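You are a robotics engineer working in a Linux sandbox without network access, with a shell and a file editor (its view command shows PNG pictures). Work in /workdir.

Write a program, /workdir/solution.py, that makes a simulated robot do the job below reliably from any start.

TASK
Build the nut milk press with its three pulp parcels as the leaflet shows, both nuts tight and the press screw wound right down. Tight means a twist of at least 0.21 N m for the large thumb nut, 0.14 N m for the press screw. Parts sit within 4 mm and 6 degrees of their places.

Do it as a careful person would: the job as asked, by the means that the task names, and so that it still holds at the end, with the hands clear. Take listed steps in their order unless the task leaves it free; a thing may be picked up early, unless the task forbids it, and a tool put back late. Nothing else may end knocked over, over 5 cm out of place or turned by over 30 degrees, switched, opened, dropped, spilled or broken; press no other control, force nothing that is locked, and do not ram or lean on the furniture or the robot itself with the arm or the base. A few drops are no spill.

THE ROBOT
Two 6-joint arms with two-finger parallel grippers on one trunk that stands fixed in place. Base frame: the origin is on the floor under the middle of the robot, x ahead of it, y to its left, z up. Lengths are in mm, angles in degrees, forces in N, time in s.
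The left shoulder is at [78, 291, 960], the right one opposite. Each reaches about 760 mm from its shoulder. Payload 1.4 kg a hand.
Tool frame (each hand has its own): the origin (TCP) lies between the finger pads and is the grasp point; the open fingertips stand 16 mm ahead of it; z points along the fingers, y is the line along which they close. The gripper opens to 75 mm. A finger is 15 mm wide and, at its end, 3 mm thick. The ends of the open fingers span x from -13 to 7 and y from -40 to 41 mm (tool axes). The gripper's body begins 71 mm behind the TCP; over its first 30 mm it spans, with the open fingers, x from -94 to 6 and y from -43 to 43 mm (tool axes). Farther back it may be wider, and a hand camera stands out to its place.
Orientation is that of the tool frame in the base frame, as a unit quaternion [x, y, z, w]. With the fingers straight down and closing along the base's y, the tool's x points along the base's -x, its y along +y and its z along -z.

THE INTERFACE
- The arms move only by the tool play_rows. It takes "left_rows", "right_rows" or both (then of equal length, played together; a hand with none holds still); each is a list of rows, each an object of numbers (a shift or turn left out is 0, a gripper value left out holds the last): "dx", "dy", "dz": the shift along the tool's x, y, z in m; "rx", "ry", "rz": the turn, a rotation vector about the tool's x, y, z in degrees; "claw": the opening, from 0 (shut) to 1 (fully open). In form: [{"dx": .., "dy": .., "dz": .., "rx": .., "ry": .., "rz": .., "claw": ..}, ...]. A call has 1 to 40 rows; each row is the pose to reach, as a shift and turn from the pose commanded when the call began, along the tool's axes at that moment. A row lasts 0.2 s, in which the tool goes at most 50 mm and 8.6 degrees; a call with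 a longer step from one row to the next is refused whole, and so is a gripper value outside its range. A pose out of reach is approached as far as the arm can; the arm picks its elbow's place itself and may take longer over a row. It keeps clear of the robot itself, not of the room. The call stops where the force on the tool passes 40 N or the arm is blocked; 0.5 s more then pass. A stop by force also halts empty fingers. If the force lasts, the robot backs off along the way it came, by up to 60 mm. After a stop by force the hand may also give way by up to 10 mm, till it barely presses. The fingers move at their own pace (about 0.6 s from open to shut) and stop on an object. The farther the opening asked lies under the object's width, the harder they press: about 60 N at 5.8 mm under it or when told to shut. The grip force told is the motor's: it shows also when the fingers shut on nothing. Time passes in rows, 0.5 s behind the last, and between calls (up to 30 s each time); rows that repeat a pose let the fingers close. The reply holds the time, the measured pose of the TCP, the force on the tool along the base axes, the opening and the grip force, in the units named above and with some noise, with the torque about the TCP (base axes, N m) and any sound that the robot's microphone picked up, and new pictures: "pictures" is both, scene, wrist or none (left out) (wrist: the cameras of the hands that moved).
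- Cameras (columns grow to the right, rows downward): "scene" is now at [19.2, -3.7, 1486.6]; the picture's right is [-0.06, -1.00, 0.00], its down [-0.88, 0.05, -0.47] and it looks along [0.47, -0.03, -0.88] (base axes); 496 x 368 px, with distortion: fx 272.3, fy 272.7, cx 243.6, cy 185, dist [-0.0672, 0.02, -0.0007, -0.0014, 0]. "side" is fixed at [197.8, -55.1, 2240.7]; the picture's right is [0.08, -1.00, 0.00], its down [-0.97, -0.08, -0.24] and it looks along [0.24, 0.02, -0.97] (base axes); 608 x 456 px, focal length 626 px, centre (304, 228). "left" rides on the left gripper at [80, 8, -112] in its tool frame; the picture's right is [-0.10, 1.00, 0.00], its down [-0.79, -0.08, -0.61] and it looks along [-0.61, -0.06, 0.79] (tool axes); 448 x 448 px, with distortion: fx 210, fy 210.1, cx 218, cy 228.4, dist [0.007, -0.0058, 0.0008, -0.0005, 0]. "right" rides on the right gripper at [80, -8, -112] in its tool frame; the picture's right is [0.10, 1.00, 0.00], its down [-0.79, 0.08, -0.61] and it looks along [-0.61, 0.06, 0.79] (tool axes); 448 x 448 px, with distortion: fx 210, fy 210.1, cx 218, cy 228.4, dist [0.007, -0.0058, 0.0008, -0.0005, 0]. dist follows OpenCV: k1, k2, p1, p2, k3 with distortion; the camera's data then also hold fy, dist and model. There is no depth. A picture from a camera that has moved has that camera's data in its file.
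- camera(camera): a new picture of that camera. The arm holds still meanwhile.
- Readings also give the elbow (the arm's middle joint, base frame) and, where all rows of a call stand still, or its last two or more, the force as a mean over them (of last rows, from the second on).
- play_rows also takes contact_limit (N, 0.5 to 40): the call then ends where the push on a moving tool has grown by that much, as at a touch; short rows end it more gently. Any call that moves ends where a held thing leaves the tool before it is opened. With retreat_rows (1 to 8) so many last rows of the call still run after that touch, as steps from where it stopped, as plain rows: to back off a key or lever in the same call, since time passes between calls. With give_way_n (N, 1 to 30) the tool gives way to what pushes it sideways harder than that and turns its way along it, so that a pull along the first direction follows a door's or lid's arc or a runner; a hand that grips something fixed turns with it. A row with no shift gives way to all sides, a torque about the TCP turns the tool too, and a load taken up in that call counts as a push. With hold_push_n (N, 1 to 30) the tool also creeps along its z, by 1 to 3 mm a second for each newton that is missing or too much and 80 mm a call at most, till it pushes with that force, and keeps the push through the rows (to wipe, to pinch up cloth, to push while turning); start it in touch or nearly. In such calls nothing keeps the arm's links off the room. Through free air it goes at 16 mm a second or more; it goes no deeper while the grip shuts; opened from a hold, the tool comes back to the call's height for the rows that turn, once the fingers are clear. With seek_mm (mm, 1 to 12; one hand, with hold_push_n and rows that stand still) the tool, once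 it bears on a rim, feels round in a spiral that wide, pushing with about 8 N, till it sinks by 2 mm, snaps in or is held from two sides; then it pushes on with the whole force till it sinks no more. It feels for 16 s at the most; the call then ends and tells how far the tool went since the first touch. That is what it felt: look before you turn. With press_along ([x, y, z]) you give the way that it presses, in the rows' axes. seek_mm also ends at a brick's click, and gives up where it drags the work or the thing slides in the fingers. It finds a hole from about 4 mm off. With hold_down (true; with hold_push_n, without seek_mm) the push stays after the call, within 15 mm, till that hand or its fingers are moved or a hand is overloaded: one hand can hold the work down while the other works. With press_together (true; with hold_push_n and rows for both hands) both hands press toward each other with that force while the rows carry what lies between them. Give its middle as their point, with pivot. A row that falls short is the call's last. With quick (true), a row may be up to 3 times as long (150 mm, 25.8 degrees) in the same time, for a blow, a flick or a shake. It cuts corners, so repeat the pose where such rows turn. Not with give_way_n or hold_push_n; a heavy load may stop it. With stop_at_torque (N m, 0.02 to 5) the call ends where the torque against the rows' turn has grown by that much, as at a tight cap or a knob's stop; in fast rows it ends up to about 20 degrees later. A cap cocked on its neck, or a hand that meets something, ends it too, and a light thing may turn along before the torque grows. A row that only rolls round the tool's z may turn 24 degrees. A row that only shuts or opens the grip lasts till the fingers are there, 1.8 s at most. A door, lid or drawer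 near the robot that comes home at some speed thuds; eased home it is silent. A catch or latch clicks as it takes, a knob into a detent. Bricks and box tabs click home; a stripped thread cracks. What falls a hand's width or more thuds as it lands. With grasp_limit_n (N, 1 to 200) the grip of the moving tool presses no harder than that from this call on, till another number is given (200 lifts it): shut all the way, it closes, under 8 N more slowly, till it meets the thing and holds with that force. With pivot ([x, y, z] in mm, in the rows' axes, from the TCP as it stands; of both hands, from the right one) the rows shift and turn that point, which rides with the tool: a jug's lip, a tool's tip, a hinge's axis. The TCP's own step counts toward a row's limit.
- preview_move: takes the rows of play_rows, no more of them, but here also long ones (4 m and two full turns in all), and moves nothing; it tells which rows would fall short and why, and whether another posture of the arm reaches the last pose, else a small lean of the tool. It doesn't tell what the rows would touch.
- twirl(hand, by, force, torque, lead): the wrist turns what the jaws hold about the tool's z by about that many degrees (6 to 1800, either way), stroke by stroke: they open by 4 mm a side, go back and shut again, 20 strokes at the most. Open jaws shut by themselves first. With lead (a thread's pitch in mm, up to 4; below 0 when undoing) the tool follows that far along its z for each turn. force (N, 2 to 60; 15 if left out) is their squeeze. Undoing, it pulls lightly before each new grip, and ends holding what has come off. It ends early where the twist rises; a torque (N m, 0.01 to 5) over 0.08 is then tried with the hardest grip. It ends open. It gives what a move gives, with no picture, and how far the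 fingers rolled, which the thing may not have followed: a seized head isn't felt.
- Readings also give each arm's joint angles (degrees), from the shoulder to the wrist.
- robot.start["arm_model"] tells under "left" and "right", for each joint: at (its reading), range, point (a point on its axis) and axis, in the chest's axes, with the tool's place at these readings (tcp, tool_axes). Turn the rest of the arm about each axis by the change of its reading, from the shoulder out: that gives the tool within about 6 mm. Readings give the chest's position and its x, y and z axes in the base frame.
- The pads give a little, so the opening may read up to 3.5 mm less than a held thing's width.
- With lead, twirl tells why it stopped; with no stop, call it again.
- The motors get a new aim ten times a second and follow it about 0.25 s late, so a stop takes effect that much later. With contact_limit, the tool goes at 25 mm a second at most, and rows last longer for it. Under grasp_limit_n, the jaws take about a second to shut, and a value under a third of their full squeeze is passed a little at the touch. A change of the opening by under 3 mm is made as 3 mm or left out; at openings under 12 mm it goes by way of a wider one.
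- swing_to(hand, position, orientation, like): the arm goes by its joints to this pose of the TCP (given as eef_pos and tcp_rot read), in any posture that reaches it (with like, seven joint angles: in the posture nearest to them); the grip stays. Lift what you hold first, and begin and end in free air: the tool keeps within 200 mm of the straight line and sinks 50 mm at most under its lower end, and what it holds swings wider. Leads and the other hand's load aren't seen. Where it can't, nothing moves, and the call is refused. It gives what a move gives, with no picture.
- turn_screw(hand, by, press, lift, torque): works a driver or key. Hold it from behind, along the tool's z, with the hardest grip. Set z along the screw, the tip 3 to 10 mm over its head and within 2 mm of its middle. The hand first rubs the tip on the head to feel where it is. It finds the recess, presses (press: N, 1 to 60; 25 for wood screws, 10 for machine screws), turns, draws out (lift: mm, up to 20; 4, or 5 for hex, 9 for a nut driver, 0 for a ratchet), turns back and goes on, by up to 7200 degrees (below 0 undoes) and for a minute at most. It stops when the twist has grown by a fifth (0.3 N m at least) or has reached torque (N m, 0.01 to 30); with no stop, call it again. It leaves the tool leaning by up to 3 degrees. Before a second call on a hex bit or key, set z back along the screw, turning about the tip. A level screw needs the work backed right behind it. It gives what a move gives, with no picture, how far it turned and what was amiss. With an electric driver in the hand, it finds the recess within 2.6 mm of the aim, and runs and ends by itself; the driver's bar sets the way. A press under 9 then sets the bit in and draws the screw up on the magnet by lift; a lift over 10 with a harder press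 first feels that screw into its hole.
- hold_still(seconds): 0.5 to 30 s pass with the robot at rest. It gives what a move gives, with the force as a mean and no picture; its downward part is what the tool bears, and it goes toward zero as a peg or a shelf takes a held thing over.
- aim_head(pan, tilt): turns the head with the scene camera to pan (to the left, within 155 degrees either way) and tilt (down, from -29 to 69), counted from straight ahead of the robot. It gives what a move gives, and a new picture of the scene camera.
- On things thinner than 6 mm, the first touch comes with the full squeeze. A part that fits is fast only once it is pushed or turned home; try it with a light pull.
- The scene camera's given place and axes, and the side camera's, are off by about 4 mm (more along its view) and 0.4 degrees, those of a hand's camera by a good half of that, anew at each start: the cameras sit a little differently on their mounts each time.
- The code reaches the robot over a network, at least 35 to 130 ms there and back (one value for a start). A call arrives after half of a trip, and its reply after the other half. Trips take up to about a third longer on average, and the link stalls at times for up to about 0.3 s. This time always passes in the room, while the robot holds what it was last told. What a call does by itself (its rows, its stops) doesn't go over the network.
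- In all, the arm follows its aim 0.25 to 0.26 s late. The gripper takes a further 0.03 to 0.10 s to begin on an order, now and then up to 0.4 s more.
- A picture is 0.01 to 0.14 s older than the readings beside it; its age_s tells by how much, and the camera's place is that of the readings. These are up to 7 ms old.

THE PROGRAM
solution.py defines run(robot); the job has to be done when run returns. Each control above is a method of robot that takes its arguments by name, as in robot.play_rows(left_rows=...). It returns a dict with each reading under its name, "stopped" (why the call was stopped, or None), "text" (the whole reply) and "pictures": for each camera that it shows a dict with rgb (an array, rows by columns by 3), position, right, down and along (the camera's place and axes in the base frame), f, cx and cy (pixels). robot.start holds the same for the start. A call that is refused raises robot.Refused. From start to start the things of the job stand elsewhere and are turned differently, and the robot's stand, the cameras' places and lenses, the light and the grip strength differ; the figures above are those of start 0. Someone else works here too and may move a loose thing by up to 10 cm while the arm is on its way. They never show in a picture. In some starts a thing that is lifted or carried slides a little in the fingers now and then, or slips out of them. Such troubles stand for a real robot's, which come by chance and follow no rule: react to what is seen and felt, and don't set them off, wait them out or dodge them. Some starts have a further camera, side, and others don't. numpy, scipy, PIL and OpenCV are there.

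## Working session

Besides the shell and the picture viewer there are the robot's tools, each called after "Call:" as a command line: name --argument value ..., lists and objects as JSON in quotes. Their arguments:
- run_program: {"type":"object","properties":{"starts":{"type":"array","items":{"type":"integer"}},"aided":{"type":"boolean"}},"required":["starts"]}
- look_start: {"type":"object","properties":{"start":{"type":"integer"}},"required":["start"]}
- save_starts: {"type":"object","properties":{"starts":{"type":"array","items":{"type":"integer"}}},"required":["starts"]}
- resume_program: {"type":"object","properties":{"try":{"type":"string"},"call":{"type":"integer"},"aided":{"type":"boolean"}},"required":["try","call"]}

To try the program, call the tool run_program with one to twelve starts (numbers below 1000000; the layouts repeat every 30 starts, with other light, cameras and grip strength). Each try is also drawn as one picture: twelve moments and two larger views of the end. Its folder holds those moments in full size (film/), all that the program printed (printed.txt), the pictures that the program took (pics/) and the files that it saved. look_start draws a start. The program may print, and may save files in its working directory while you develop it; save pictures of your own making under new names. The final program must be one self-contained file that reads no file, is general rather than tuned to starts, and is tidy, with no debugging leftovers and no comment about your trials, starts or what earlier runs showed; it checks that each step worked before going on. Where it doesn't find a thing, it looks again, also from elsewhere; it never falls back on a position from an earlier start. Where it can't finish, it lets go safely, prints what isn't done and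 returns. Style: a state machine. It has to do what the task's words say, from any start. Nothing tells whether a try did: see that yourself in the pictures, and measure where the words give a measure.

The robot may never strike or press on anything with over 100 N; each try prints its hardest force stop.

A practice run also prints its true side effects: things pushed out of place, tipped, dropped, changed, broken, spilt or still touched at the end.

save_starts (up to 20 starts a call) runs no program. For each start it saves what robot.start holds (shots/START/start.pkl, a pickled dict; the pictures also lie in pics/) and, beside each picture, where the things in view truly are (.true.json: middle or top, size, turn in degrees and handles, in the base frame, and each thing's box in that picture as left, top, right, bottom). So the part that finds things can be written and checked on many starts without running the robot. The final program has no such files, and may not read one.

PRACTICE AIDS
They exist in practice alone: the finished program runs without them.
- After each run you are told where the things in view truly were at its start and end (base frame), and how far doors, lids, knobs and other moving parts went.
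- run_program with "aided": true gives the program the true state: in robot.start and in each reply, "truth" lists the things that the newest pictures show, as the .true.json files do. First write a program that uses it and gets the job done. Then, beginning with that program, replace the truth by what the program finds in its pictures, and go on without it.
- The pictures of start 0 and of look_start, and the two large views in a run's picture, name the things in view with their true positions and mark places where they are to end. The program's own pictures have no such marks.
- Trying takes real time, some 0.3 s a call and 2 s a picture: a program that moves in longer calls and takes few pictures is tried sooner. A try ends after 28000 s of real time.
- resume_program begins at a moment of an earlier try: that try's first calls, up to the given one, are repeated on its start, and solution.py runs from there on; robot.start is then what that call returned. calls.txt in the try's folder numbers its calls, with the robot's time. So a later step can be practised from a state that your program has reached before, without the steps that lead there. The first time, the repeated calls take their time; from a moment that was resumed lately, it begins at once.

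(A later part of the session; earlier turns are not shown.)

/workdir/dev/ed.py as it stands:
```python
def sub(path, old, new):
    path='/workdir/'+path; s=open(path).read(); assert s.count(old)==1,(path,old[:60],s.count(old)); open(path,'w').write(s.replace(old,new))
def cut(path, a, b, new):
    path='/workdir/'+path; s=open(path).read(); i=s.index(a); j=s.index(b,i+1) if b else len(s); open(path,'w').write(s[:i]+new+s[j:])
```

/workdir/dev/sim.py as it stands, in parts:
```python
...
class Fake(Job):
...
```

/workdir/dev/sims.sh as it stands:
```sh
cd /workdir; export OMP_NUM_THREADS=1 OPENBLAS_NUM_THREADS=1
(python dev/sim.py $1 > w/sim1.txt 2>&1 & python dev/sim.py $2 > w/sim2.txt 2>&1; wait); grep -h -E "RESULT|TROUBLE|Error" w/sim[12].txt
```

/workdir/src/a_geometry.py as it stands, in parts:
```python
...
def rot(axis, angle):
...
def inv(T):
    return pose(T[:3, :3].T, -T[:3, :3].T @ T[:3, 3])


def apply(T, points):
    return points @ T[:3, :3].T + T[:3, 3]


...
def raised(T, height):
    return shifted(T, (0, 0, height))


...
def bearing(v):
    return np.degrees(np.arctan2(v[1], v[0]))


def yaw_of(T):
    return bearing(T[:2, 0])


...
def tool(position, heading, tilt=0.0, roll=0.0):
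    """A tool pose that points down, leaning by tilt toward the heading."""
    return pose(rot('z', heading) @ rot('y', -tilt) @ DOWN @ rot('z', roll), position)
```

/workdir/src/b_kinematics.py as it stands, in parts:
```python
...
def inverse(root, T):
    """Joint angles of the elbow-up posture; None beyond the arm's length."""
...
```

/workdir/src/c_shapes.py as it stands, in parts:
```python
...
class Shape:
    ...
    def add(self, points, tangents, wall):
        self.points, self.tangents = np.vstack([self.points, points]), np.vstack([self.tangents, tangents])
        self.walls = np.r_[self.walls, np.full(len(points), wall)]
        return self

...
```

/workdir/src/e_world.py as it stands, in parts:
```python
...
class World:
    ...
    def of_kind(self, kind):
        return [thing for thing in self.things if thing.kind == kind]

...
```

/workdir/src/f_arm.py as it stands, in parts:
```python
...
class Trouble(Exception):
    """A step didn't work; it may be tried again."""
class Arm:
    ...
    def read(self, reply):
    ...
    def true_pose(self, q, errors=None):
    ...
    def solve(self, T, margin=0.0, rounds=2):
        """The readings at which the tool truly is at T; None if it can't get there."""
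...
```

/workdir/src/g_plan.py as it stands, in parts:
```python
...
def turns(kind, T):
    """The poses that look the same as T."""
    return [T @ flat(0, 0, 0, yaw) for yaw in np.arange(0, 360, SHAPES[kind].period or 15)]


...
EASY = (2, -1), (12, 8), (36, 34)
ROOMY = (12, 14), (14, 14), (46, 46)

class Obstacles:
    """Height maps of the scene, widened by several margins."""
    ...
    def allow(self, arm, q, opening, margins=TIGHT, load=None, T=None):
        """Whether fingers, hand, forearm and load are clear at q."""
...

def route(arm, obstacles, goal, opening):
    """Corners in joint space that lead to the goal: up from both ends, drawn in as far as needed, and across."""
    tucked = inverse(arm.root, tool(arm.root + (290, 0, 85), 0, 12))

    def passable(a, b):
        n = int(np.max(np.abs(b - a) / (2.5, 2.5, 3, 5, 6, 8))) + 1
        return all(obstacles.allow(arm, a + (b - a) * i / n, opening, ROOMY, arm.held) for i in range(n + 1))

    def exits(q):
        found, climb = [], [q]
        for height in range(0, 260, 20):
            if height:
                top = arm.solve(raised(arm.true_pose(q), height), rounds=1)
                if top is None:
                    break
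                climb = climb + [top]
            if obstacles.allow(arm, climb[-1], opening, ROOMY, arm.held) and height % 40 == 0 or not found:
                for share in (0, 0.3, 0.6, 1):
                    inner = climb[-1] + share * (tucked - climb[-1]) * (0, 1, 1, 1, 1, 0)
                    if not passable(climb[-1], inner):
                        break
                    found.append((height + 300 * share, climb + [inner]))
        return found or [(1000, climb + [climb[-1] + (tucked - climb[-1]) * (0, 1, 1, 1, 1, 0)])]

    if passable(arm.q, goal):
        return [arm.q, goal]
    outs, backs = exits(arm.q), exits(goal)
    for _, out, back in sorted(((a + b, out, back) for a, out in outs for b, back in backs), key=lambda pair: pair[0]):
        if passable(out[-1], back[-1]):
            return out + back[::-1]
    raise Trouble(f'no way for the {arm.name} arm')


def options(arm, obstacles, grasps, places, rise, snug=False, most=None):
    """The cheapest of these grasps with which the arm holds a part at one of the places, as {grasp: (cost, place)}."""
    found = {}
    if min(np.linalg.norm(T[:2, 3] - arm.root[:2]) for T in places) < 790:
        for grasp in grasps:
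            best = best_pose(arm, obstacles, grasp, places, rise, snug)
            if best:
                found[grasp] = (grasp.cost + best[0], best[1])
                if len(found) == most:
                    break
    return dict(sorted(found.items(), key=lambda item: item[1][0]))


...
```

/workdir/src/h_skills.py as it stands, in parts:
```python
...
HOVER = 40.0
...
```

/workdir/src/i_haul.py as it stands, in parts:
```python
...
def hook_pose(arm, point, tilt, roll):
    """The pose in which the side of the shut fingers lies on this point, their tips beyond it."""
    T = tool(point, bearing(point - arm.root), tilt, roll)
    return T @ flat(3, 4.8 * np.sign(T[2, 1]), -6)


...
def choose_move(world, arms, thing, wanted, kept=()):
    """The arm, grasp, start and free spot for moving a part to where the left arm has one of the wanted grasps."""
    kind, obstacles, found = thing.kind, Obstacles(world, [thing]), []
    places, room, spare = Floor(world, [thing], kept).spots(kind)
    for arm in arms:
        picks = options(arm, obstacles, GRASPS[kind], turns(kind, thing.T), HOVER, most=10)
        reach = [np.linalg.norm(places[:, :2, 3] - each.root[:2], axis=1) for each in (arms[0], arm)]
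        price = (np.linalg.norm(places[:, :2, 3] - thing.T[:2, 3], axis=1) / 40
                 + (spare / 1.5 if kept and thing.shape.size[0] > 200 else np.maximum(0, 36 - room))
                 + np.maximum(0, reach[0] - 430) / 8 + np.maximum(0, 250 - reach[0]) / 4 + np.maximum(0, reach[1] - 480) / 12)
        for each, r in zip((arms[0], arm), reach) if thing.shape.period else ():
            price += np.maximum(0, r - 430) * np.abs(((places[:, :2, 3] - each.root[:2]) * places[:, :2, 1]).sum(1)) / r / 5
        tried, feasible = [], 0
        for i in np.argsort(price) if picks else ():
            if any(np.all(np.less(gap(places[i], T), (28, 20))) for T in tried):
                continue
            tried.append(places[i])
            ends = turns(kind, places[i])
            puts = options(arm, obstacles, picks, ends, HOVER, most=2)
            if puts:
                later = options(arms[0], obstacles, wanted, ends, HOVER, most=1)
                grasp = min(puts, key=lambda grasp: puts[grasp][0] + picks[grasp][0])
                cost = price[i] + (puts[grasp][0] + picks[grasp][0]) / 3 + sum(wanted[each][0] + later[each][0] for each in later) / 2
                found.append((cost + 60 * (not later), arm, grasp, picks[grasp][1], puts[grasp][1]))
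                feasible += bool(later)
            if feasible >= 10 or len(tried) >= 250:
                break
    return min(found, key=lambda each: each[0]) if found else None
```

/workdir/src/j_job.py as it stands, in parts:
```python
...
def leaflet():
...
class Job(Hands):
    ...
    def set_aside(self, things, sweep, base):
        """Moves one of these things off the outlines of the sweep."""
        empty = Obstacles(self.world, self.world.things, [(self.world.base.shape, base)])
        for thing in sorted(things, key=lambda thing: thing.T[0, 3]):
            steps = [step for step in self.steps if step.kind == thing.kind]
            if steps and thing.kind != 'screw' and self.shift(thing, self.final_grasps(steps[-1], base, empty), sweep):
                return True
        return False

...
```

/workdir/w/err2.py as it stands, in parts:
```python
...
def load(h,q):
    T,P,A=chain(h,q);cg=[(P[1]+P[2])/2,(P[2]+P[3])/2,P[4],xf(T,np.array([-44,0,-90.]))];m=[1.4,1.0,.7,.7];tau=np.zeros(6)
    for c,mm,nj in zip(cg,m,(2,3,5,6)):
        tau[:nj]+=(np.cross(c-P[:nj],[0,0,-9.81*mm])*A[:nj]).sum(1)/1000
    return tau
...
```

View /workdir/w/sim2.png

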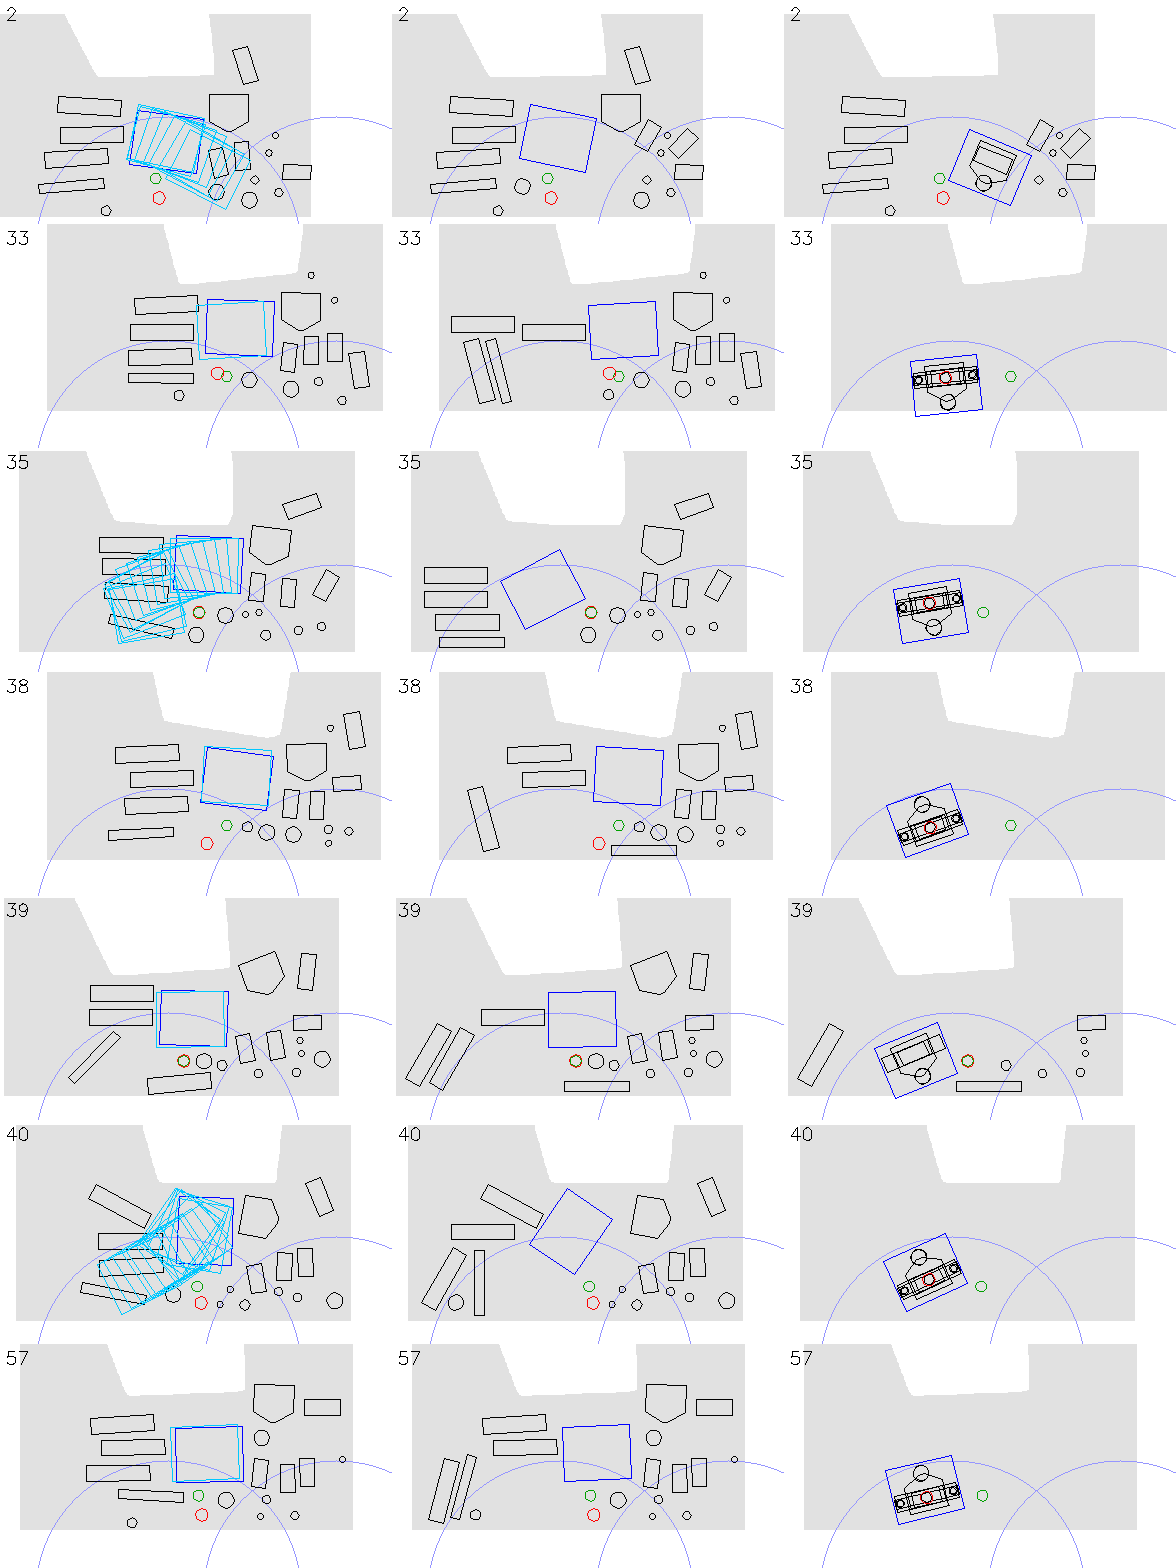

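```bash
cd /workdir && python - <<'EOF'
exec(open('/workdir/dev/ed.py').read())
cut('src/g_plan.py','def route(','def options','''def route(arm, obstacles, goal, opening):
    """Corners in joint space that lead to the goal: up from both ends, swung and drawn in as far as needed, and across."""
    tucked = inverse(arm.root, tool(arm.root + (290, 0, 85), 0, 12))

    def passable(a, b):
        n = int(np.max(np.abs(b - a) / (2, 2, 3, 5, 6, 8))) + 1
        return all(obstacles.allow(arm, a + (b - a) * i / n, opening, margins, arm.held) for i in range(n + 1))

    def exits(q):
        climb, found = [q], []
        while len(climb) < 13 and (top := arm.solve(raised(arm.true_pose(q), 20 * len(climb)), rounds=1)) is not None:
            climb.append(top)
        for n in sorted({*range(0, len(climb), 2), len(climb) - 1}):
            for swing in swings:
                path = climb[:n + 1] + [climb[n] + (swing, 0, 0, 0, 0, 0)]
                inner = last = climb[n]
                for share in (0, 0.3, 0.6, 1):
                    last, inner = inner, path[-1] + share * (tucked - path[-1]) * (0, 1, 1, 1, 1, 0)
                    if not passable(last, inner):
                        break
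                    found.append((20 * n + 300 * share + 10 * abs(swing), path + [inner]))
        return found

    for margins, swings in ((ROOMY, [0]), (ROOMY, [-12, 0, 12]), (NARROW, [-12, 0, 12])):
        if passable(arm.q, goal):
            return [arm.q, goal]
        outs, backs = exits(arm.q), exits(goal)
        for _, out, back in sorted(((a + b, out, back) for a, out in outs for b, back in backs), key=lambda pair: pair[0]):
            if passable(out[-1], back[-1]):
                return out + back[::-1]
    raise Trouble(f'no way for the {arm.name} arm')


''')
sub('src/g_plan.py','ROOMY = (12','NARROW = (4, 6), (4, 5), (36, 34)\nROOMY = (12')
sub('src/i_haul.py',"turns(kind, thing.T), HOVER, most=10)","turns(kind, thing.T), HOVER)")
sub('src/j_job.py',"key=lambda thing: thing.T[0, 3]):","key=lambda thing: -np.linalg.norm(thing.T[:3, 3] - self.left.root)):")
EOF
cat > w/dbg.py <<'EOF'
exec(open('/workdir/dev/load.py').read())
exec(open('/workdir/dev/sim.py').read().split("if __name__")[0].split('\n',2)[2])
st=int(sys.argv[1])
class R: start=pickle.load(open(f'/workdir/shots/{st%30}/start.pkl','rb')); Refused=KeyError
J=Fake(R); things,J.world.table,J.world.leaflet,J.world.near_edge,J.world.wall=pickle.load(open(f'/workdir/w/world_{st}.pkl','rb'))
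for kind,T,f in pickle.load(open(f'/workdir/w/fail_{st}.pkl','rb')): J.world.add(kind,T,1).fitted=f
W=J.world; arm=J.left; thing=W.of_kind('board')[0]; print(thing.T[:2,3],yaw_of(thing.T),W.wall,W.leaflet[0].min(0),W.leaflet[0].max(0))
ob=Obstacles(W,[thing]); outward = inv(thing.T)[:3, :3] @ rot('z', bearing(thing.T[:3, 3] - arm.root))[:, 0]
for x in np.linspace(-1,1,7)*99:
    p=apply(thing.T,np.array([x,np.sign(outward[1])*28,11])); out=[]
    for tilt in range(50,72,4):
        for roll in (-90,90):
            T=hook_pose(arm,p,tilt,roll); q=arm.solve(T,2); out.append('-' if q is None else 'h' if arm.solve(raised(T,30)) is None else 'o' if not ob.allow(arm,q,0) else 'Y')
    print(p,np.linalg.norm(p[:2]-arm.root[:2]).round(),''.join(out))
EOF
python w/dbg.py 48; timeout 540 sh dev/sims.sh "2 33 35 38 39 40 57" "45 46 47 48 50 55"; grep -h -E "====|grip|DRAG" w/sim[12].txt | sed 's/\[ *-\?[0-9].*//; s/  */ /g;s/(.*//' | tr '\n' ' ' | sed 's/=====/\n/g' | cut -c1-250
```

```text
[761.99 488.61] 84.34191119456206 839.0 [ 705. -115.] [935.  397.5]
[780.09 387.34 751.  ] 725.0 ----oooooooo
[783.34 420.17 751.  ] 733.0 ------oooooo
[786.6  453.01 751.  ] 743.0 --------oooo
[789.85 485.85 751.  ] 753.0 ------------
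[793.1  518.69 751.  ] 765.0 ------------
[796.36 551.53 751.  ] 778.0 ------------
[799.61 584.37 751.  ] 792.0 ------------
RESULT 2 done 17 actions 28 time 23
RESULT 33 done 17 actions 34 time 35
RESULT 35 done 17 actions 28 time 25
RESULT 38 done 17 actions 31 time 22
RESULT 39 done 17 actions 29 time 37
RESULT 40 done 17 actions 28 time 27
RESULT 57 done 17 actions 32 time 40
RESULT 45 done 17 actions 37 time 53
RESULT 46 done 17 actions 26 time 21
RESULT 47 done 17 actions 28 time 27
TROUBLE no way to take the board
RESULT 48 done 9 actions 18 time 23
RESULT 50 done 17 actions 31 time 32
RESULT 55 done 17 actions 31 time 35

 2 []  grip []   grip []   grip []   grip []   DRAG short rack left 46.0  
 33 []  grip []   grip []   DRAG collar right 54.0  
 35 []  grip []   grip []   DRAG short rack right 54.0  
 38 []  grip []   grip []  
 39 []  grip []   grip []  
 40 []  grip []   grip []  
 57 []  grip []   grip []   DRAG short rack right 46.0  
 45 []  DRAG rack left 30.0   grip []   grip []  
 46 []  grip []   DRAG short rack right 30.0  
 47 []  grip []   grip []   grip []  
 48 []  grip []   grip []  
 50 []  grip []   grip []   DRAG short rack right 38.0  
 55 []  grip []   grip []   DRAG short rack right 41.99999999999997  
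```

```bash
cd /workdir; ls; wc -l src/*.py dev/*.py; cat src/a_geometry.py src/b_kinematics.py
```

```text
__pycache__
dev
pics
runs
shots
solution.py
src
start0
w
    99 src/a_geometry.py
    64 src/b_kinematics.py
   186 src/c_shapes.py
   129 src/d_view.py
   140 src/d_wfind.py
   197 src/e_world.py
   240 src/f_arm.py
   234 src/g_plan.py
   240 src/h_skills.py
   237 src/i_haul.py
   192 src/j_job.py
     4 dev/ed.py
    38 dev/fing.py
    60 dev/harness.py
    39 dev/load.py
     8 dev/mk.py
    18 dev/plot.py
    41 dev/servo0.py
    49 dev/sim.py
    16 dev/t_back.py
    13 dev/t_back2.py
    24 dev/t_col.py
    15 dev/t_collect.py
    21 dev/t_det.py
    20 dev/t_ekf.py
    17 dev/t_fric.py
    46 dev/t_phys.py
    66 dev/t_survey.py
    21 dev/t_x.py
  2474 total
from functools import cached_property
from itertools import takewhile

import cv2
import numpy as np

TABLE = 740.0


# ------------------------------------------------------------------ geometry (mm, degrees)

def pose(rotation, position):
    T = np.eye(4)
    T[:3, :3], T[:3, 3] = rotation, position
    return T


def rot(axis, angle):
    c, s = np.cos(np.radians(angle)), np.sin(np.radians(angle))
    if axis == 'x':
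        return np.array([[1, 0, 0], [0, c, -s], [0, s, c]])
    if axis == 'y':
        return np.array([[c, 0, s], [0, 1, 0], [-s, 0, c]])
    return np.array([[c, -s, 0], [s, c, 0], [0, 0, 1]])


def flat(x, y, z=0.0, yaw=0.0):
    return pose(rot('z', yaw), (x, y, z))


def inv(T):
    return pose(T[:3, :3].T, -T[:3, :3].T @ T[:3, 3])


def apply(T, points):
    return points @ T[:3, :3].T + T[:3, 3]


def shifted(T, shift):
    return pose(T[:3, :3], T[:3, 3] + shift)


def raised(T, height):
    return shifted(T, (0, 0, height))


def twist(v):
    """The pose of a shift and a rotation vector."""
    return pose(cv2.Rodrigues(np.radians(v[3:]))[0], v[:3])


def untwist(T):
    R = T[:3, :3]
    axis = np.array([R[2, 1] - R[1, 2], R[0, 2] - R[2, 0], R[1, 0] - R[0, 1]]) / 2
    sine = np.linalg.norm(axis)
    return np.r_[T[:3, 3], axis * np.degrees(np.arctan2(sine, (np.trace(R) - 1) / 2)) / max(sine, 1e-12)]


def between(A, B, share):
    v = untwist(inv(A) @ B)
    return A @ twist(v * share)


def gap(A, B):
    """Distance and angle between two poses."""
    cosine = (np.sum(A[:3, :3] * B[:3, :3]) - 1) / 2
    return np.linalg.norm(A[:3, 3] - B[:3, 3]), np.degrees(np.arccos(np.clip(cosine, -1, 1)))


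def bearing(v):
    return np.degrees(np.arctan2(v[1], v[0]))


def yaw_of(T):
    return bearing(T[:2, 0])


def tilt_of(T):
    return np.degrees(np.arccos(np.clip(T[2, 2], -1, 1)))


def wrap(angle, period=360.0):
    return (angle + period / 2) % period - period / 2


def quaternion(R):
    K = np.array([[R[0, 0] - R[1, 1] - R[2, 2], 0, 0, 0],
                  [R[0, 1] + R[1, 0], R[1, 1] - R[0, 0] - R[2, 2], 0, 0],
                  [R[0, 2] + R[2, 0], R[1, 2] + R[2, 1], R[2, 2] - R[0, 0] - R[1, 1], 0],
                  [R[2, 1] - R[1, 2], R[0, 2] - R[2, 0], R[1, 0] - R[0, 1], np.trace(R)]])
    return np.linalg.eigh(K)[1][:, -1]


DOWN = np.diag([-1.0, 1.0, -1.0])


def tool(position, heading, tilt=0.0, roll=0.0):
    """A tool pose that points down, leaning by tilt toward the heading."""
    return pose(rot('z', heading) @ rot('y', -tilt) @ DOWN @ rot('z', roll), position)


# ------------------------------------------------------------------ arm kinematics

UPPER_ARM, FOREARM, WRIST_LINK = 264.0, np.array([245.0, 0.0, 60.0]), 74.0
SHOULDER = np.array([20.0, 0.0, 0.0])
WRIST_TO_TCP = np.array([44.0, 0.0, 166.3])
JOINT_LOW = np.array([-135.0, -85, 24, -86, -86, -116])
JOINT_HIGH = np.array([135.0, 115, 172, 86, 86, 116])
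STIFFNESS = np.radians([80.0, 80, 80, 10, 10, 10])            # N m per degree
FRICTION = np.array([0.35, 1.6, 1.0, 1.25, 1.15, 0.8])        # how far each joint trails its aim
SAG = np.array([0.0, -0.25, -0.3, 0.0, 0.0, 0.0])
PLAY = np.array([0.11, 0, 0, 0, 0.05, 0])                     # half the slack between a motor and its link
STILL = np.array([0.03, 0.03, 0.03, 0.05, 0.06, 0.12])        # steps too small to bother a joint with


def chain(root, q):
    """The tool pose, and a point on and the direction of each joint's axis."""
    R = rot('z', q[0])
    points, axes = [root, root + R @ SHOULDER], [R[:, 2]] + 3 * [R[:, 1]]
    R = R @ rot('y', q[1])
    points.append(points[-1] + UPPER_ARM * R[:, 2])
    R = R @ rot('y', q[2] - 90)
    points.append(points[-1] + R @ FOREARM)
    R = R @ rot('y', q[3] - 90)
    points += 2 * [points[-1] - WRIST_LINK * R[:, 2]]
    axes.append(R[:, 0])
    R = R @ rot('x', q[4]) @ DOWN @ rot('z', q[5])
    axes.append(R[:, 2])
    return pose(R, points[-1] + R @ WRIST_TO_TCP), np.array(points), np.array(axes)


def forward(root, q):
    return chain(root, q)[0]


def jacobian(root, q):
    """Tool shift (m) and turn (rad) for one radian of each joint."""
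    T, points, axes = chain(root, q)
    return np.vstack([np.cross(axes, T[:3, 3] - points).T / 1000, axes.T])


def inverse(root, T):
    """Joint angles of the elbow-up posture; None beyond the arm's length."""
    wrist = T[:3, 3] - T[:3, :3] @ WRIST_TO_TCP - root
    swing = bearing(wrist)
    R = rot('z', -swing) @ T[:3, :3]
    side = np.degrees(np.arcsin(np.clip(R[1, 2], -1, 1)))
    pitch = np.degrees(np.arctan2(-R[0, 2], -R[2, 2]))
    roll = bearing(((rot('y', pitch) @ rot('x', side) @ DOWN).T @ R)[:, 0])
    out = np.hypot(wrist[0], wrist[1]) - SHOULDER[0] + WRIST_LINK * np.sin(np.radians(pitch))
    up = wrist[2] + WRIST_LINK * np.cos(np.radians(pitch))
    lower = np.linalg.norm(FOREARM)
    cosine = (out ** 2 + up ** 2 - UPPER_ARM ** 2 - lower ** 2) / (2 * UPPER_ARM * lower)
    if abs(cosine) > 1:
        return None
    bend = np.arccos(cosine)
    lift = np.degrees(np.arctan2(out, up) - np.arctan2(lower * np.sin(bend), UPPER_ARM + lower * cosine))
    elbow = np.degrees(bend + np.arctan2(FOREARM[2], FOREARM[0]))
    return np.array([swing, lift, elbow, pitch + 180 - lift - elbow, side, roll])


def within_limits(q, margin=0.0):
    return q is not None and (q >= JOINT_LOW + margin).all() and (q <= JOINT_HIGH - margin).all()
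```

```bash
cd /workdir; cat src/c_shapes.py src/d_view.py
```

```text
# ------------------------------------------------------------------ shapes of the parts and of the hand

class Shape:
    """Boxes and upright tubes, with points along their edges. The origin is under the middle."""
    SPACING = 3.0

    def __init__(self, period=180.0):
        self.period = period                      # the turn after which it looks the same; 0 if round
        self.boxes, self.tubes = [], []
        self.points, self.tangents = np.zeros((0, 3)), np.zeros((0, 3))
        self.walls = np.zeros(0)                  # for points at a wall's foot, the height of that wall
        self.flanks = np.zeros((0, 4))

    def add(self, points, tangents, wall):
        self.points, self.tangents = np.vstack([self.points, points]), np.vstack([self.tangents, tangents])
        self.walls = np.r_[self.walls, np.full(len(points), wall)]
        return self

    def line(self, a, b, wall=0, spacing=SPACING):
        a, b = np.array(a, float), np.array(b, float)
        length = np.linalg.norm(b - a)
        n = max(2, int(length / spacing))
        return self.add(a + np.outer((np.arange(n) + 0.5) / n, b - a), np.tile((b - a) / length, (n, 1)), wall)

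    def path(self, corners, z, wall=0):
        for a, b in zip(corners, corners[1:]):
            self.line((*a, z), (*b, z), wall)
        return self

    def circle(self, x, y, z, radius, wall=0):
        a = np.linspace(0, 2 * np.pi, max(16, int(2 * np.pi * radius / self.SPACING)), endpoint=False)
        return self.add(np.c_[x + radius * np.cos(a), y + radius * np.sin(a), z + 0 * a], np.c_[-np.sin(a), np.cos(a), 0 * a], wall)

    def solid(self, *bounds):
        self.boxes.append(np.array(bounds, float).reshape(3, 2))
        return self

    def box(self, y, length, width, low, high, foot=True):
        corners = [(i * length / 2, y + j * width / 2) for i, j in ((-1, -1), (1, -1), (1, 1), (-1, 1))]
        for z in (high, low)[:1 + foot]:
            self.path(corners + corners[:1], z, high - z)
        if high - low > 30:
            for corner in corners:
                self.line((*corner, low), (*corner, high))
        return self.solid(-length / 2, length / 2, y - width / 2, y + width / 2, low, high)

    def tube(self, x, y, inner, outer, low, high, foot=True, top=True):
        for radius, z, drawn in ((outer, high, top), (inner, high, top and inner), (outer, low, foot)):
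            if drawn:
                self.circle(x, y, z, radius, high - z)
        for z in np.arange(low + 2, high - 1.9, self.SPACING) if high - low > 5 else ():
            self.flanks = np.vstack([self.flanks, (x, y, z, outer)])
        self.tubes.append((x, y, inner, outer, low, high))
        return self

    def edges(self, eye):
        """Edge points and their directions, with the outlines of the tubes as seen from eye."""
        middle, radius = self.flanks[:, :3], self.flanks[:, 3:]
        toward = (eye - middle) * (1, 1, 0)
        far = np.linalg.norm(toward, axis=1, keepdims=True)
        cosine = np.minimum(radius / far, 1)
        front = middle + radius * cosine * toward / far
        aside = radius * np.sqrt(1 - cosine ** 2) * toward[:, [1, 0, 2]] * (-1, 1, 0) / far
        return (np.vstack([self.points, front + aside, front - aside]),
                np.vstack([self.tangents, np.tile((0, 0, 1.0), (2 * len(middle), 1))]), np.pad(self.walls, (0, 2 * len(middle))))

    def hides(self, eye, points, skin=0.25):
        rays = points - eye
        rays[np.abs(rays) < 1e-9] = 1e-9
        hidden = np.zeros(len(points), bool)
        for box in self.boxes:
            a, b = (box[:, 0] + skin - eye) / rays, (box[:, 1] - skin - eye) / rays
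            hidden |= np.maximum(np.minimum(a, b).max(1), 0) < np.minimum(np.maximum(a, b).min(1), 1)
        for x, y, inner, outer, low, high in self.tubes:
            a, b = (low + skin - eye[2]) / rays[:, 2], (high - skin - eye[2]) / rays[:, 2]
            first, last = np.maximum(np.minimum(a, b), 0), np.minimum(np.maximum(a, b), 1)
            off, run = eye[:2] - (x, y), rays[:, :2]
            nearest = np.clip(-(run @ off) / (run ** 2).sum(1), first, last)
            r = [np.linalg.norm(off + t[:, None] * run, axis=1) for t in (nearest, first, last)]
            hidden |= (first < last) & (r[0] < outer - skin) & (np.maximum(r[1], r[2]) > inner + skin * (inner > 0))
        return hidden

    def pieces(self, T):
        """The corners of its boxes and tubes, when it stands at T."""
        rim = np.array([(np.cos(a), np.sin(a), 0) for a in np.arange(16) * np.pi / 8])
        tubes = [np.vstack([rim * outer + (x, y, z) for z in (low, high)]) for x, y, _, outer, low, high in self.tubes]
        return [apply(T, corners) for corners in [box_corners(box) for box in self.boxes] + tubes]

    def footprint(self, T):
        return cv2.convexHull(np.float32(np.vstack(self.pieces(T))[:, :2]))[:, 0]

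    @cached_property
    def outline(self):
        """Points round its footprint, as complex numbers."""
        corners = self.footprint(np.eye(4)) @ (1, 1j)
        return np.concatenate([np.linspace(a, b, int(abs(b - a) / 20) + 1, endpoint=False) for a, b in zip(corners, np.roll(corners, 1))])

    @cached_property
    def size(self):
        return self.points.max(0) - self.points.min(0) * (1, 1, 0)


POST_X, POST_Y, RING_Y = 97.0, 28.0, -60.0
SHOULDER_Z, STUD_Z = 178.0, 212.0
DIM = dict(pl=14, pw=158, pd=112, ph=68, ri=29, ro=32, rh=18, pr=7, sr=4, hr=8.25, slat=2.4, slx=79, bt=11, bri=19.5, bro=22.5,
           gh=4.4, gro=11, gri=5.6, panw=2, spw=20, sph=11, sv1=24.4, svi=25.3, svi2=21.6, coli=4.4, nuti=4.4, nutr=14.7, nutz=5.8, nutb=9,
           kr=22, kz=35, kh=50, shr=5, pcl=100, pcw=52, pch=14.5, py=28, ry=-60, px=97, sh=178, cupi=25)


def make_shapes(dim=DIM):
    class d: pass
    d = d(); d.__dict__.update(dim)
    base = Shape(360).box(0, 240, 195, 0, d.pl).box(d.py, d.pw, d.pd, d.pl, d.ph).tube(0, d.ry, d.ri, d.ro, d.pl, d.rh, foot=False)
    rack = Shape().box(0, 226, 56, 0, 8)
    short = Shape().box(0, 128, 56, 0, 10)
    board = Shape().box(0, 226, 56, 0, d.bt).tube(0, 0, d.bri, d.bro, d.bt, 16, foot=False)
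    bar = Shape().box(0, 232, 34, 0, 14).circle(0, 0, 14, d.gro).circle(0, 0, 14, d.gri)
    for x in (-d.px, d.px):
        base.tube(x, d.py, 0, d.pr, d.pl, d.sh, foot=False).tube(x, d.py, 0, d.sr, d.sh, STUD_Z - 2, foot=False, top=False)
        rack.circle(x, 0, 8, d.hr)
        board.circle(x, 0, d.bt, d.hr)
        bar.circle(x, 0, 14, d.gh)
    for y in (-17.1, -5.7, 5.7, 17.1):
        rack.line((-78, y, 8), (78, y, 8), spacing=9)
        short.line((-64, y, 10), (64, y, 10), spacing=9)
    pan = Shape(360).solid(-70, 70, -48, 48, 0, 2).solid(-70, 70, 46, 48, 0, 17).solid(-10, 10, -84, -48, 0, 2)
    s = d.spw / 2
    for side in (-1, 1):
        for inset in (0, d.panw):
            x, y = side * (70 - inset), 48 - inset
            pan.path([(side * s, -y), (x, -y), (x, y), (0, y)], 17)
            pan.line((side * (s - inset), -48, d.sph), (side * (s - inset), -84, d.sph))
        pan.path([(0, -84), (side * s, -84), (side * s, -48), (side * 70, -48), (side * 70, 48), (0, 48)], 0, 9)
        pan.solid(*sorted((side * 68, side * 70)), -48, 48, 0, 17).solid(*sorted((side * 10, side * 70)), -48, -46, 0, 17)
        pan.solid(*sorted((side * 8, side * 10)), -84, -48, 0, 11)
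    return {
        'base': base, 'pan': pan, 'rack': rack, 'short rack': short, 'board': board, 'bar': bar,
        'parcel': Shape().box(0, d.pcl, d.pcw, 0, d.pch, foot=False),
        'block': Shape(0).tube(0, 0, 0, 18, 0, 16),
        'cup': Shape(0).tube(0, 0, d.cupi, 27.5, 0, 36),
        'sieve': Shape(0).tube(0, 0, d.svi, 28.5, 12, 24).tube(0, 0, d.svi2, d.sv1, 0, 12, top=False).circle(0, 0, 12, d.svi2),
        'collar': Shape(0).tube(0, 0, d.coli, 11, 0, 8),
        'nut': Shape(0).tube(0, 0, d.nuti, d.nutr, d.nutz, 15).tube(0, 0, 0, d.nutb, 0, d.nutz, top=False),
        'screw': Shape(0).tube(0, 0, 0, d.kr, d.kz, d.kh).tube(0, 0, 0, d.shr, 0, d.kz, top=False),
        'holder': Shape(0).tube(0, 0, 6.5, 19, 0, 24),
    }


SHAPES = make_shapes()

# Cross-sections of a finger, from its tip back: z, least x, greatest x, thickness.
FINGER = np.array([[16, -5.8, 5.7, 2.8], [-3, -21.5, 5, 6.6], [-11, -26, 5.3, 8.2], [-25, -35.1, 6, 12.8],
                   [-41, -60, 7, 20], [-52, -94, 7, 27], [-68, -94, 7, 28]])
# Least and greatest x, y and z of the rails and of the motor behind them.
PALM = np.array([[[-94, 8], [-47, 47], [-102, -67]], [[-75, -14], [-31, 31], [-200, -102]]], float)


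def finger_pieces(opening, finger=FINGER):
    """The corners of the convex pieces that make up both fingers."""
    return [np.array([(x, side * (opening / 2 + y), z) for z, x0, x1, thick in finger[i:i + 2]
                      for x in (x0, x1) for y in (0, thick)])
            for side in (-1, 1) for i in range(len(finger) - 1)]


def finger_outline(opening, finger=FINGER):
    """The edges that the hand's own camera sees of the open fingers."""
    shape = Shape()
    for side in (-1, 1):
        inner = [(x0, side * opening / 2, z) for z, x0, _, _ in finger[:4]]
        outer = [(x1, side * (opening / 2 + thick), z) for z, _, x1, thick in finger[:5]]
        tip = (finger[0, 2], side * opening / 2, finger[0, 0])
        corners = inner[::-1] + [tip] + outer
        for a, b in zip(corners, corners[1:]):
            shape.line(a, b)
    return shape


def box_corners(box):
    return np.array([(x, y, z) for x in box[0] for y in box[1] for z in box[2]])


def camera_mount(side):
    right, along = np.array([-0.0979 * side, 0.9952, 0]), np.array([-0.6082, -0.0598 * side, 0.7915])
    return pose(np.array([right, np.cross(along, right), along]).T, (79.6, 8.0 * side, -112.0))


# ------------------------------------------------------------------ pictures

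class View:
    """A picture, its lens and the pose of the camera that took it."""

    def __init__(self, picture):
        self.rgb = picture['rgb']
        self.focal = np.array([picture['f'], picture.get('fy', picture['f'])])
        self.centre = np.array([picture['cx'], picture['cy']])
        self.lens = np.array(picture.get('dist', np.zeros(5)), float)
        u, _, v = np.linalg.svd(np.array([picture['right'], picture['down'], picture['along']]).T)
        self.T = pose(u @ v, picture['position'])
        self.smooth = cv2.GaussianBlur(self.rgb.astype(np.float32), (0, 0), 0.7)
        self.free = np.pad(np.ones(np.subtract(self.rgb.shape[:2], 4), np.uint8), 2)

    def project(self, points):
        """Pixels of points given in the camera's frame."""
        z = np.maximum(points[:, 2], 1.0)
        x, y = points[:, 0] / z, points[:, 1] / z
        r = np.minimum(x * x + y * y, 3)
        k1, k2, p1, p2, _ = self.lens
        k = 1 + r * (k1 + r * k2)
        return np.c_[x * k + 2 * p1 * x * y + p2 * (r + 2 * x * x),
                     y * k + p1 * (r + 2 * y * y) + 2 * p2 * x * y] * self.focal + self.centre

    def pixels(self, points):
        return self.project(apply(inv(self.T), points))

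    def blank(self, pieces, margin):
        """Marks the convex pieces, given in the camera's frame, as hiding the scene."""
        mask = np.zeros_like(self.free)
        for corners in pieces:
            if (corners[:, 2] > 0).any():
                uv = np.clip(self.project(corners), -4000, 4000)
                cv2.fillConvexPoly(mask, cv2.convexHull(np.round(uv).astype(np.int32)), 1)
        self.free[cv2.dilate(mask, np.ones((2 * margin + 1,) * 2)) > 0] = 0

    def shows(self, uv):
        i = np.clip(np.round(uv), 0, np.array(self.free.shape[::-1]) - 1).astype(int)
        return self.free[i[..., 1], i[..., 0]] > 0

    def colours(self, uv):
        uv = uv.astype(np.float32)
        return cv2.remap(self.smooth, uv[..., 0], uv[..., 1], cv2.INTER_LINEAR, borderMode=cv2.BORDER_REPLICATE)

    def edges_across(self, uv, normals, reach, masked=True):
        """Offsets and strengths (0 to 1) of the edges met along each normal, in steps of half a pixel."""
        steps = np.arange(-reach - 1, reach + 1.01, 0.5)
        line = uv[:, None] + steps[None, :, None] * normals[:, None]
        along = (normals[:, ::-1] * (-1, 1))[:, None]
        profile = sum(self.colours(line + k * along) for k in (-1, 0, 1)) / 3
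        slope = np.linalg.norm(profile[:, 2:] - profile[:, :-2], axis=2)
        before, here, after = slope[:, :-2], slope[:, 1:-1], slope[:, 2:]
        peak = (here > before) & (here >= after)
        if masked:
            peak &= self.shows(line[:, 2:-2])
        offsets = steps[2:-2] + 0.25 * np.clip((before - after) / np.minimum(before + after - 2 * here, -1e-6), -1, 1)
        faint = 0.36 * (profile[:, 2:-2].mean(2) + 10)
        return offsets, peak * here ** 2 / (here ** 2 + faint)


class Edges:
    """The edge points of one shape that a view should show."""

    def __init__(self, view, shape, T, blockers=(), masked=True):
        self.view, self.masked = view, masked
        local = inv(view.T) @ T
        points, tangents, walls = shape.edges(inv(local)[:3, 3])
        seen = apply(local, points)
        uv = view.project(seen)
        step = view.project(apply(local, points + 0.5 * tangents)) - uv
        length = np.linalg.norm(step, axis=1)
        scale = view.focal[0] / np.maximum(seen[:, 2], 1)
        self.scale = np.median(scale)
        keep = (seen[:, 2] > 25) & (length > 0.12 * scale) & (view.shows(uv) | (not masked))
        rise = view.project(seen + np.outer(walls, local[:3, 2])) - uv
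        keep &= (walls == 0) | (np.abs(rise[:, 0] * step[:, 1] - rise[:, 1] * step[:, 0]) > 4.5 * length)
        keep &= np.arange(len(points)) % max(1, min(int(1.3 / self.scale), len(points) // 60)) == 0
        index = np.nonzero(keep)[0]
        for other, U in blockers:
            if len(index):
                index = index[~other.hides(apply(inv(U), view.T[:3, 3]), apply(inv(U) @ T, points[index]))]
        self.index, self.points = index, points[index]
        self.normals = (step[index] / length[index, None])[:, ::-1] * (-1, 1)

    def __len__(self):
        return len(self.index)

    def linearise(self, local):
        """Pixels at this pose in the camera's frame, and how twists of the camera and of the shape move them."""
        seen = apply(local, self.points)
        n, z = self.normals * self.view.focal, seen[:, 2]
        pull = np.c_[n, -(n * seen[:, :2]).sum(1) / z] / z[:, None]
        own = pull @ local[:3, :3]
        return (self.view.project(seen), -np.c_[pull, np.radians(np.cross(seen, pull))],
                np.c_[own, np.radians(np.cross(self.points, own))])

    def match(self, uv, spread):
        """For each point, the offset to the picture's edge and the trust in it."""
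        offsets, strength = self.view.edges_across(uv, self.normals, int(2.5 * spread) + 1, self.masked)
        weight = strength * np.exp(-0.5 * (offsets / spread) ** 2)
        total = weight.sum(1)
        return (weight * offsets).sum(1) / (total + 1e-9), total / (total + 0.15)


def best_shift(view, uv, normals, moves, covariance):
    """Grid search over the three directions that are least known, for the twist that lays points on edges."""
    values, vectors = np.linalg.eigh(covariance)
    root = vectors * np.sqrt(np.maximum(values, 0))
    _, sizes, turn = np.linalg.svd(moves @ root, full_matrices=False)
    sizes = sizes[:3] / np.sqrt(len(uv))
    if sizes[0] < 0.7:
        return np.zeros(len(covariance))
    step = max(0.8, (np.prod(np.maximum(5 * sizes, 1)) / 6000) ** (1 / 3))
    grid = np.array(np.meshgrid(*[np.arange(-int(2.6 * s / step), int(2.6 * s / step) + 1) * step / max(s, 1e-6)
                                  for s in sizes])).reshape(3, -1).T
    twists = grid @ (root @ turn[:3].T).T
    some = slice(None, None, len(uv) // 400 + 1)
    shifts = twists @ moves[some].T
    reach = int(min(np.abs(shifts).max(), 70)) + 3
    _, strength = view.edges_across(uv[some], normals[some], reach)
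    width = 2 * max(step, 1.0)
    nearness = cv2.dilate(strength.astype(np.float32), np.ones((1, 2 * int(width / 2) + 1)))
    nearness = cv2.GaussianBlur(nearness, (2 * int(2 * width) + 1, 1), width * 0.6)
    columns = np.clip(np.round(2 * (shifts + reach)), 0, nearness.shape[1] - 1).astype(int)
    score = nearness[np.arange(len(nearness)), columns].mean(1)
    return twists[np.argmax(score - 0.006 * (grid ** 2).sum(1))]
```

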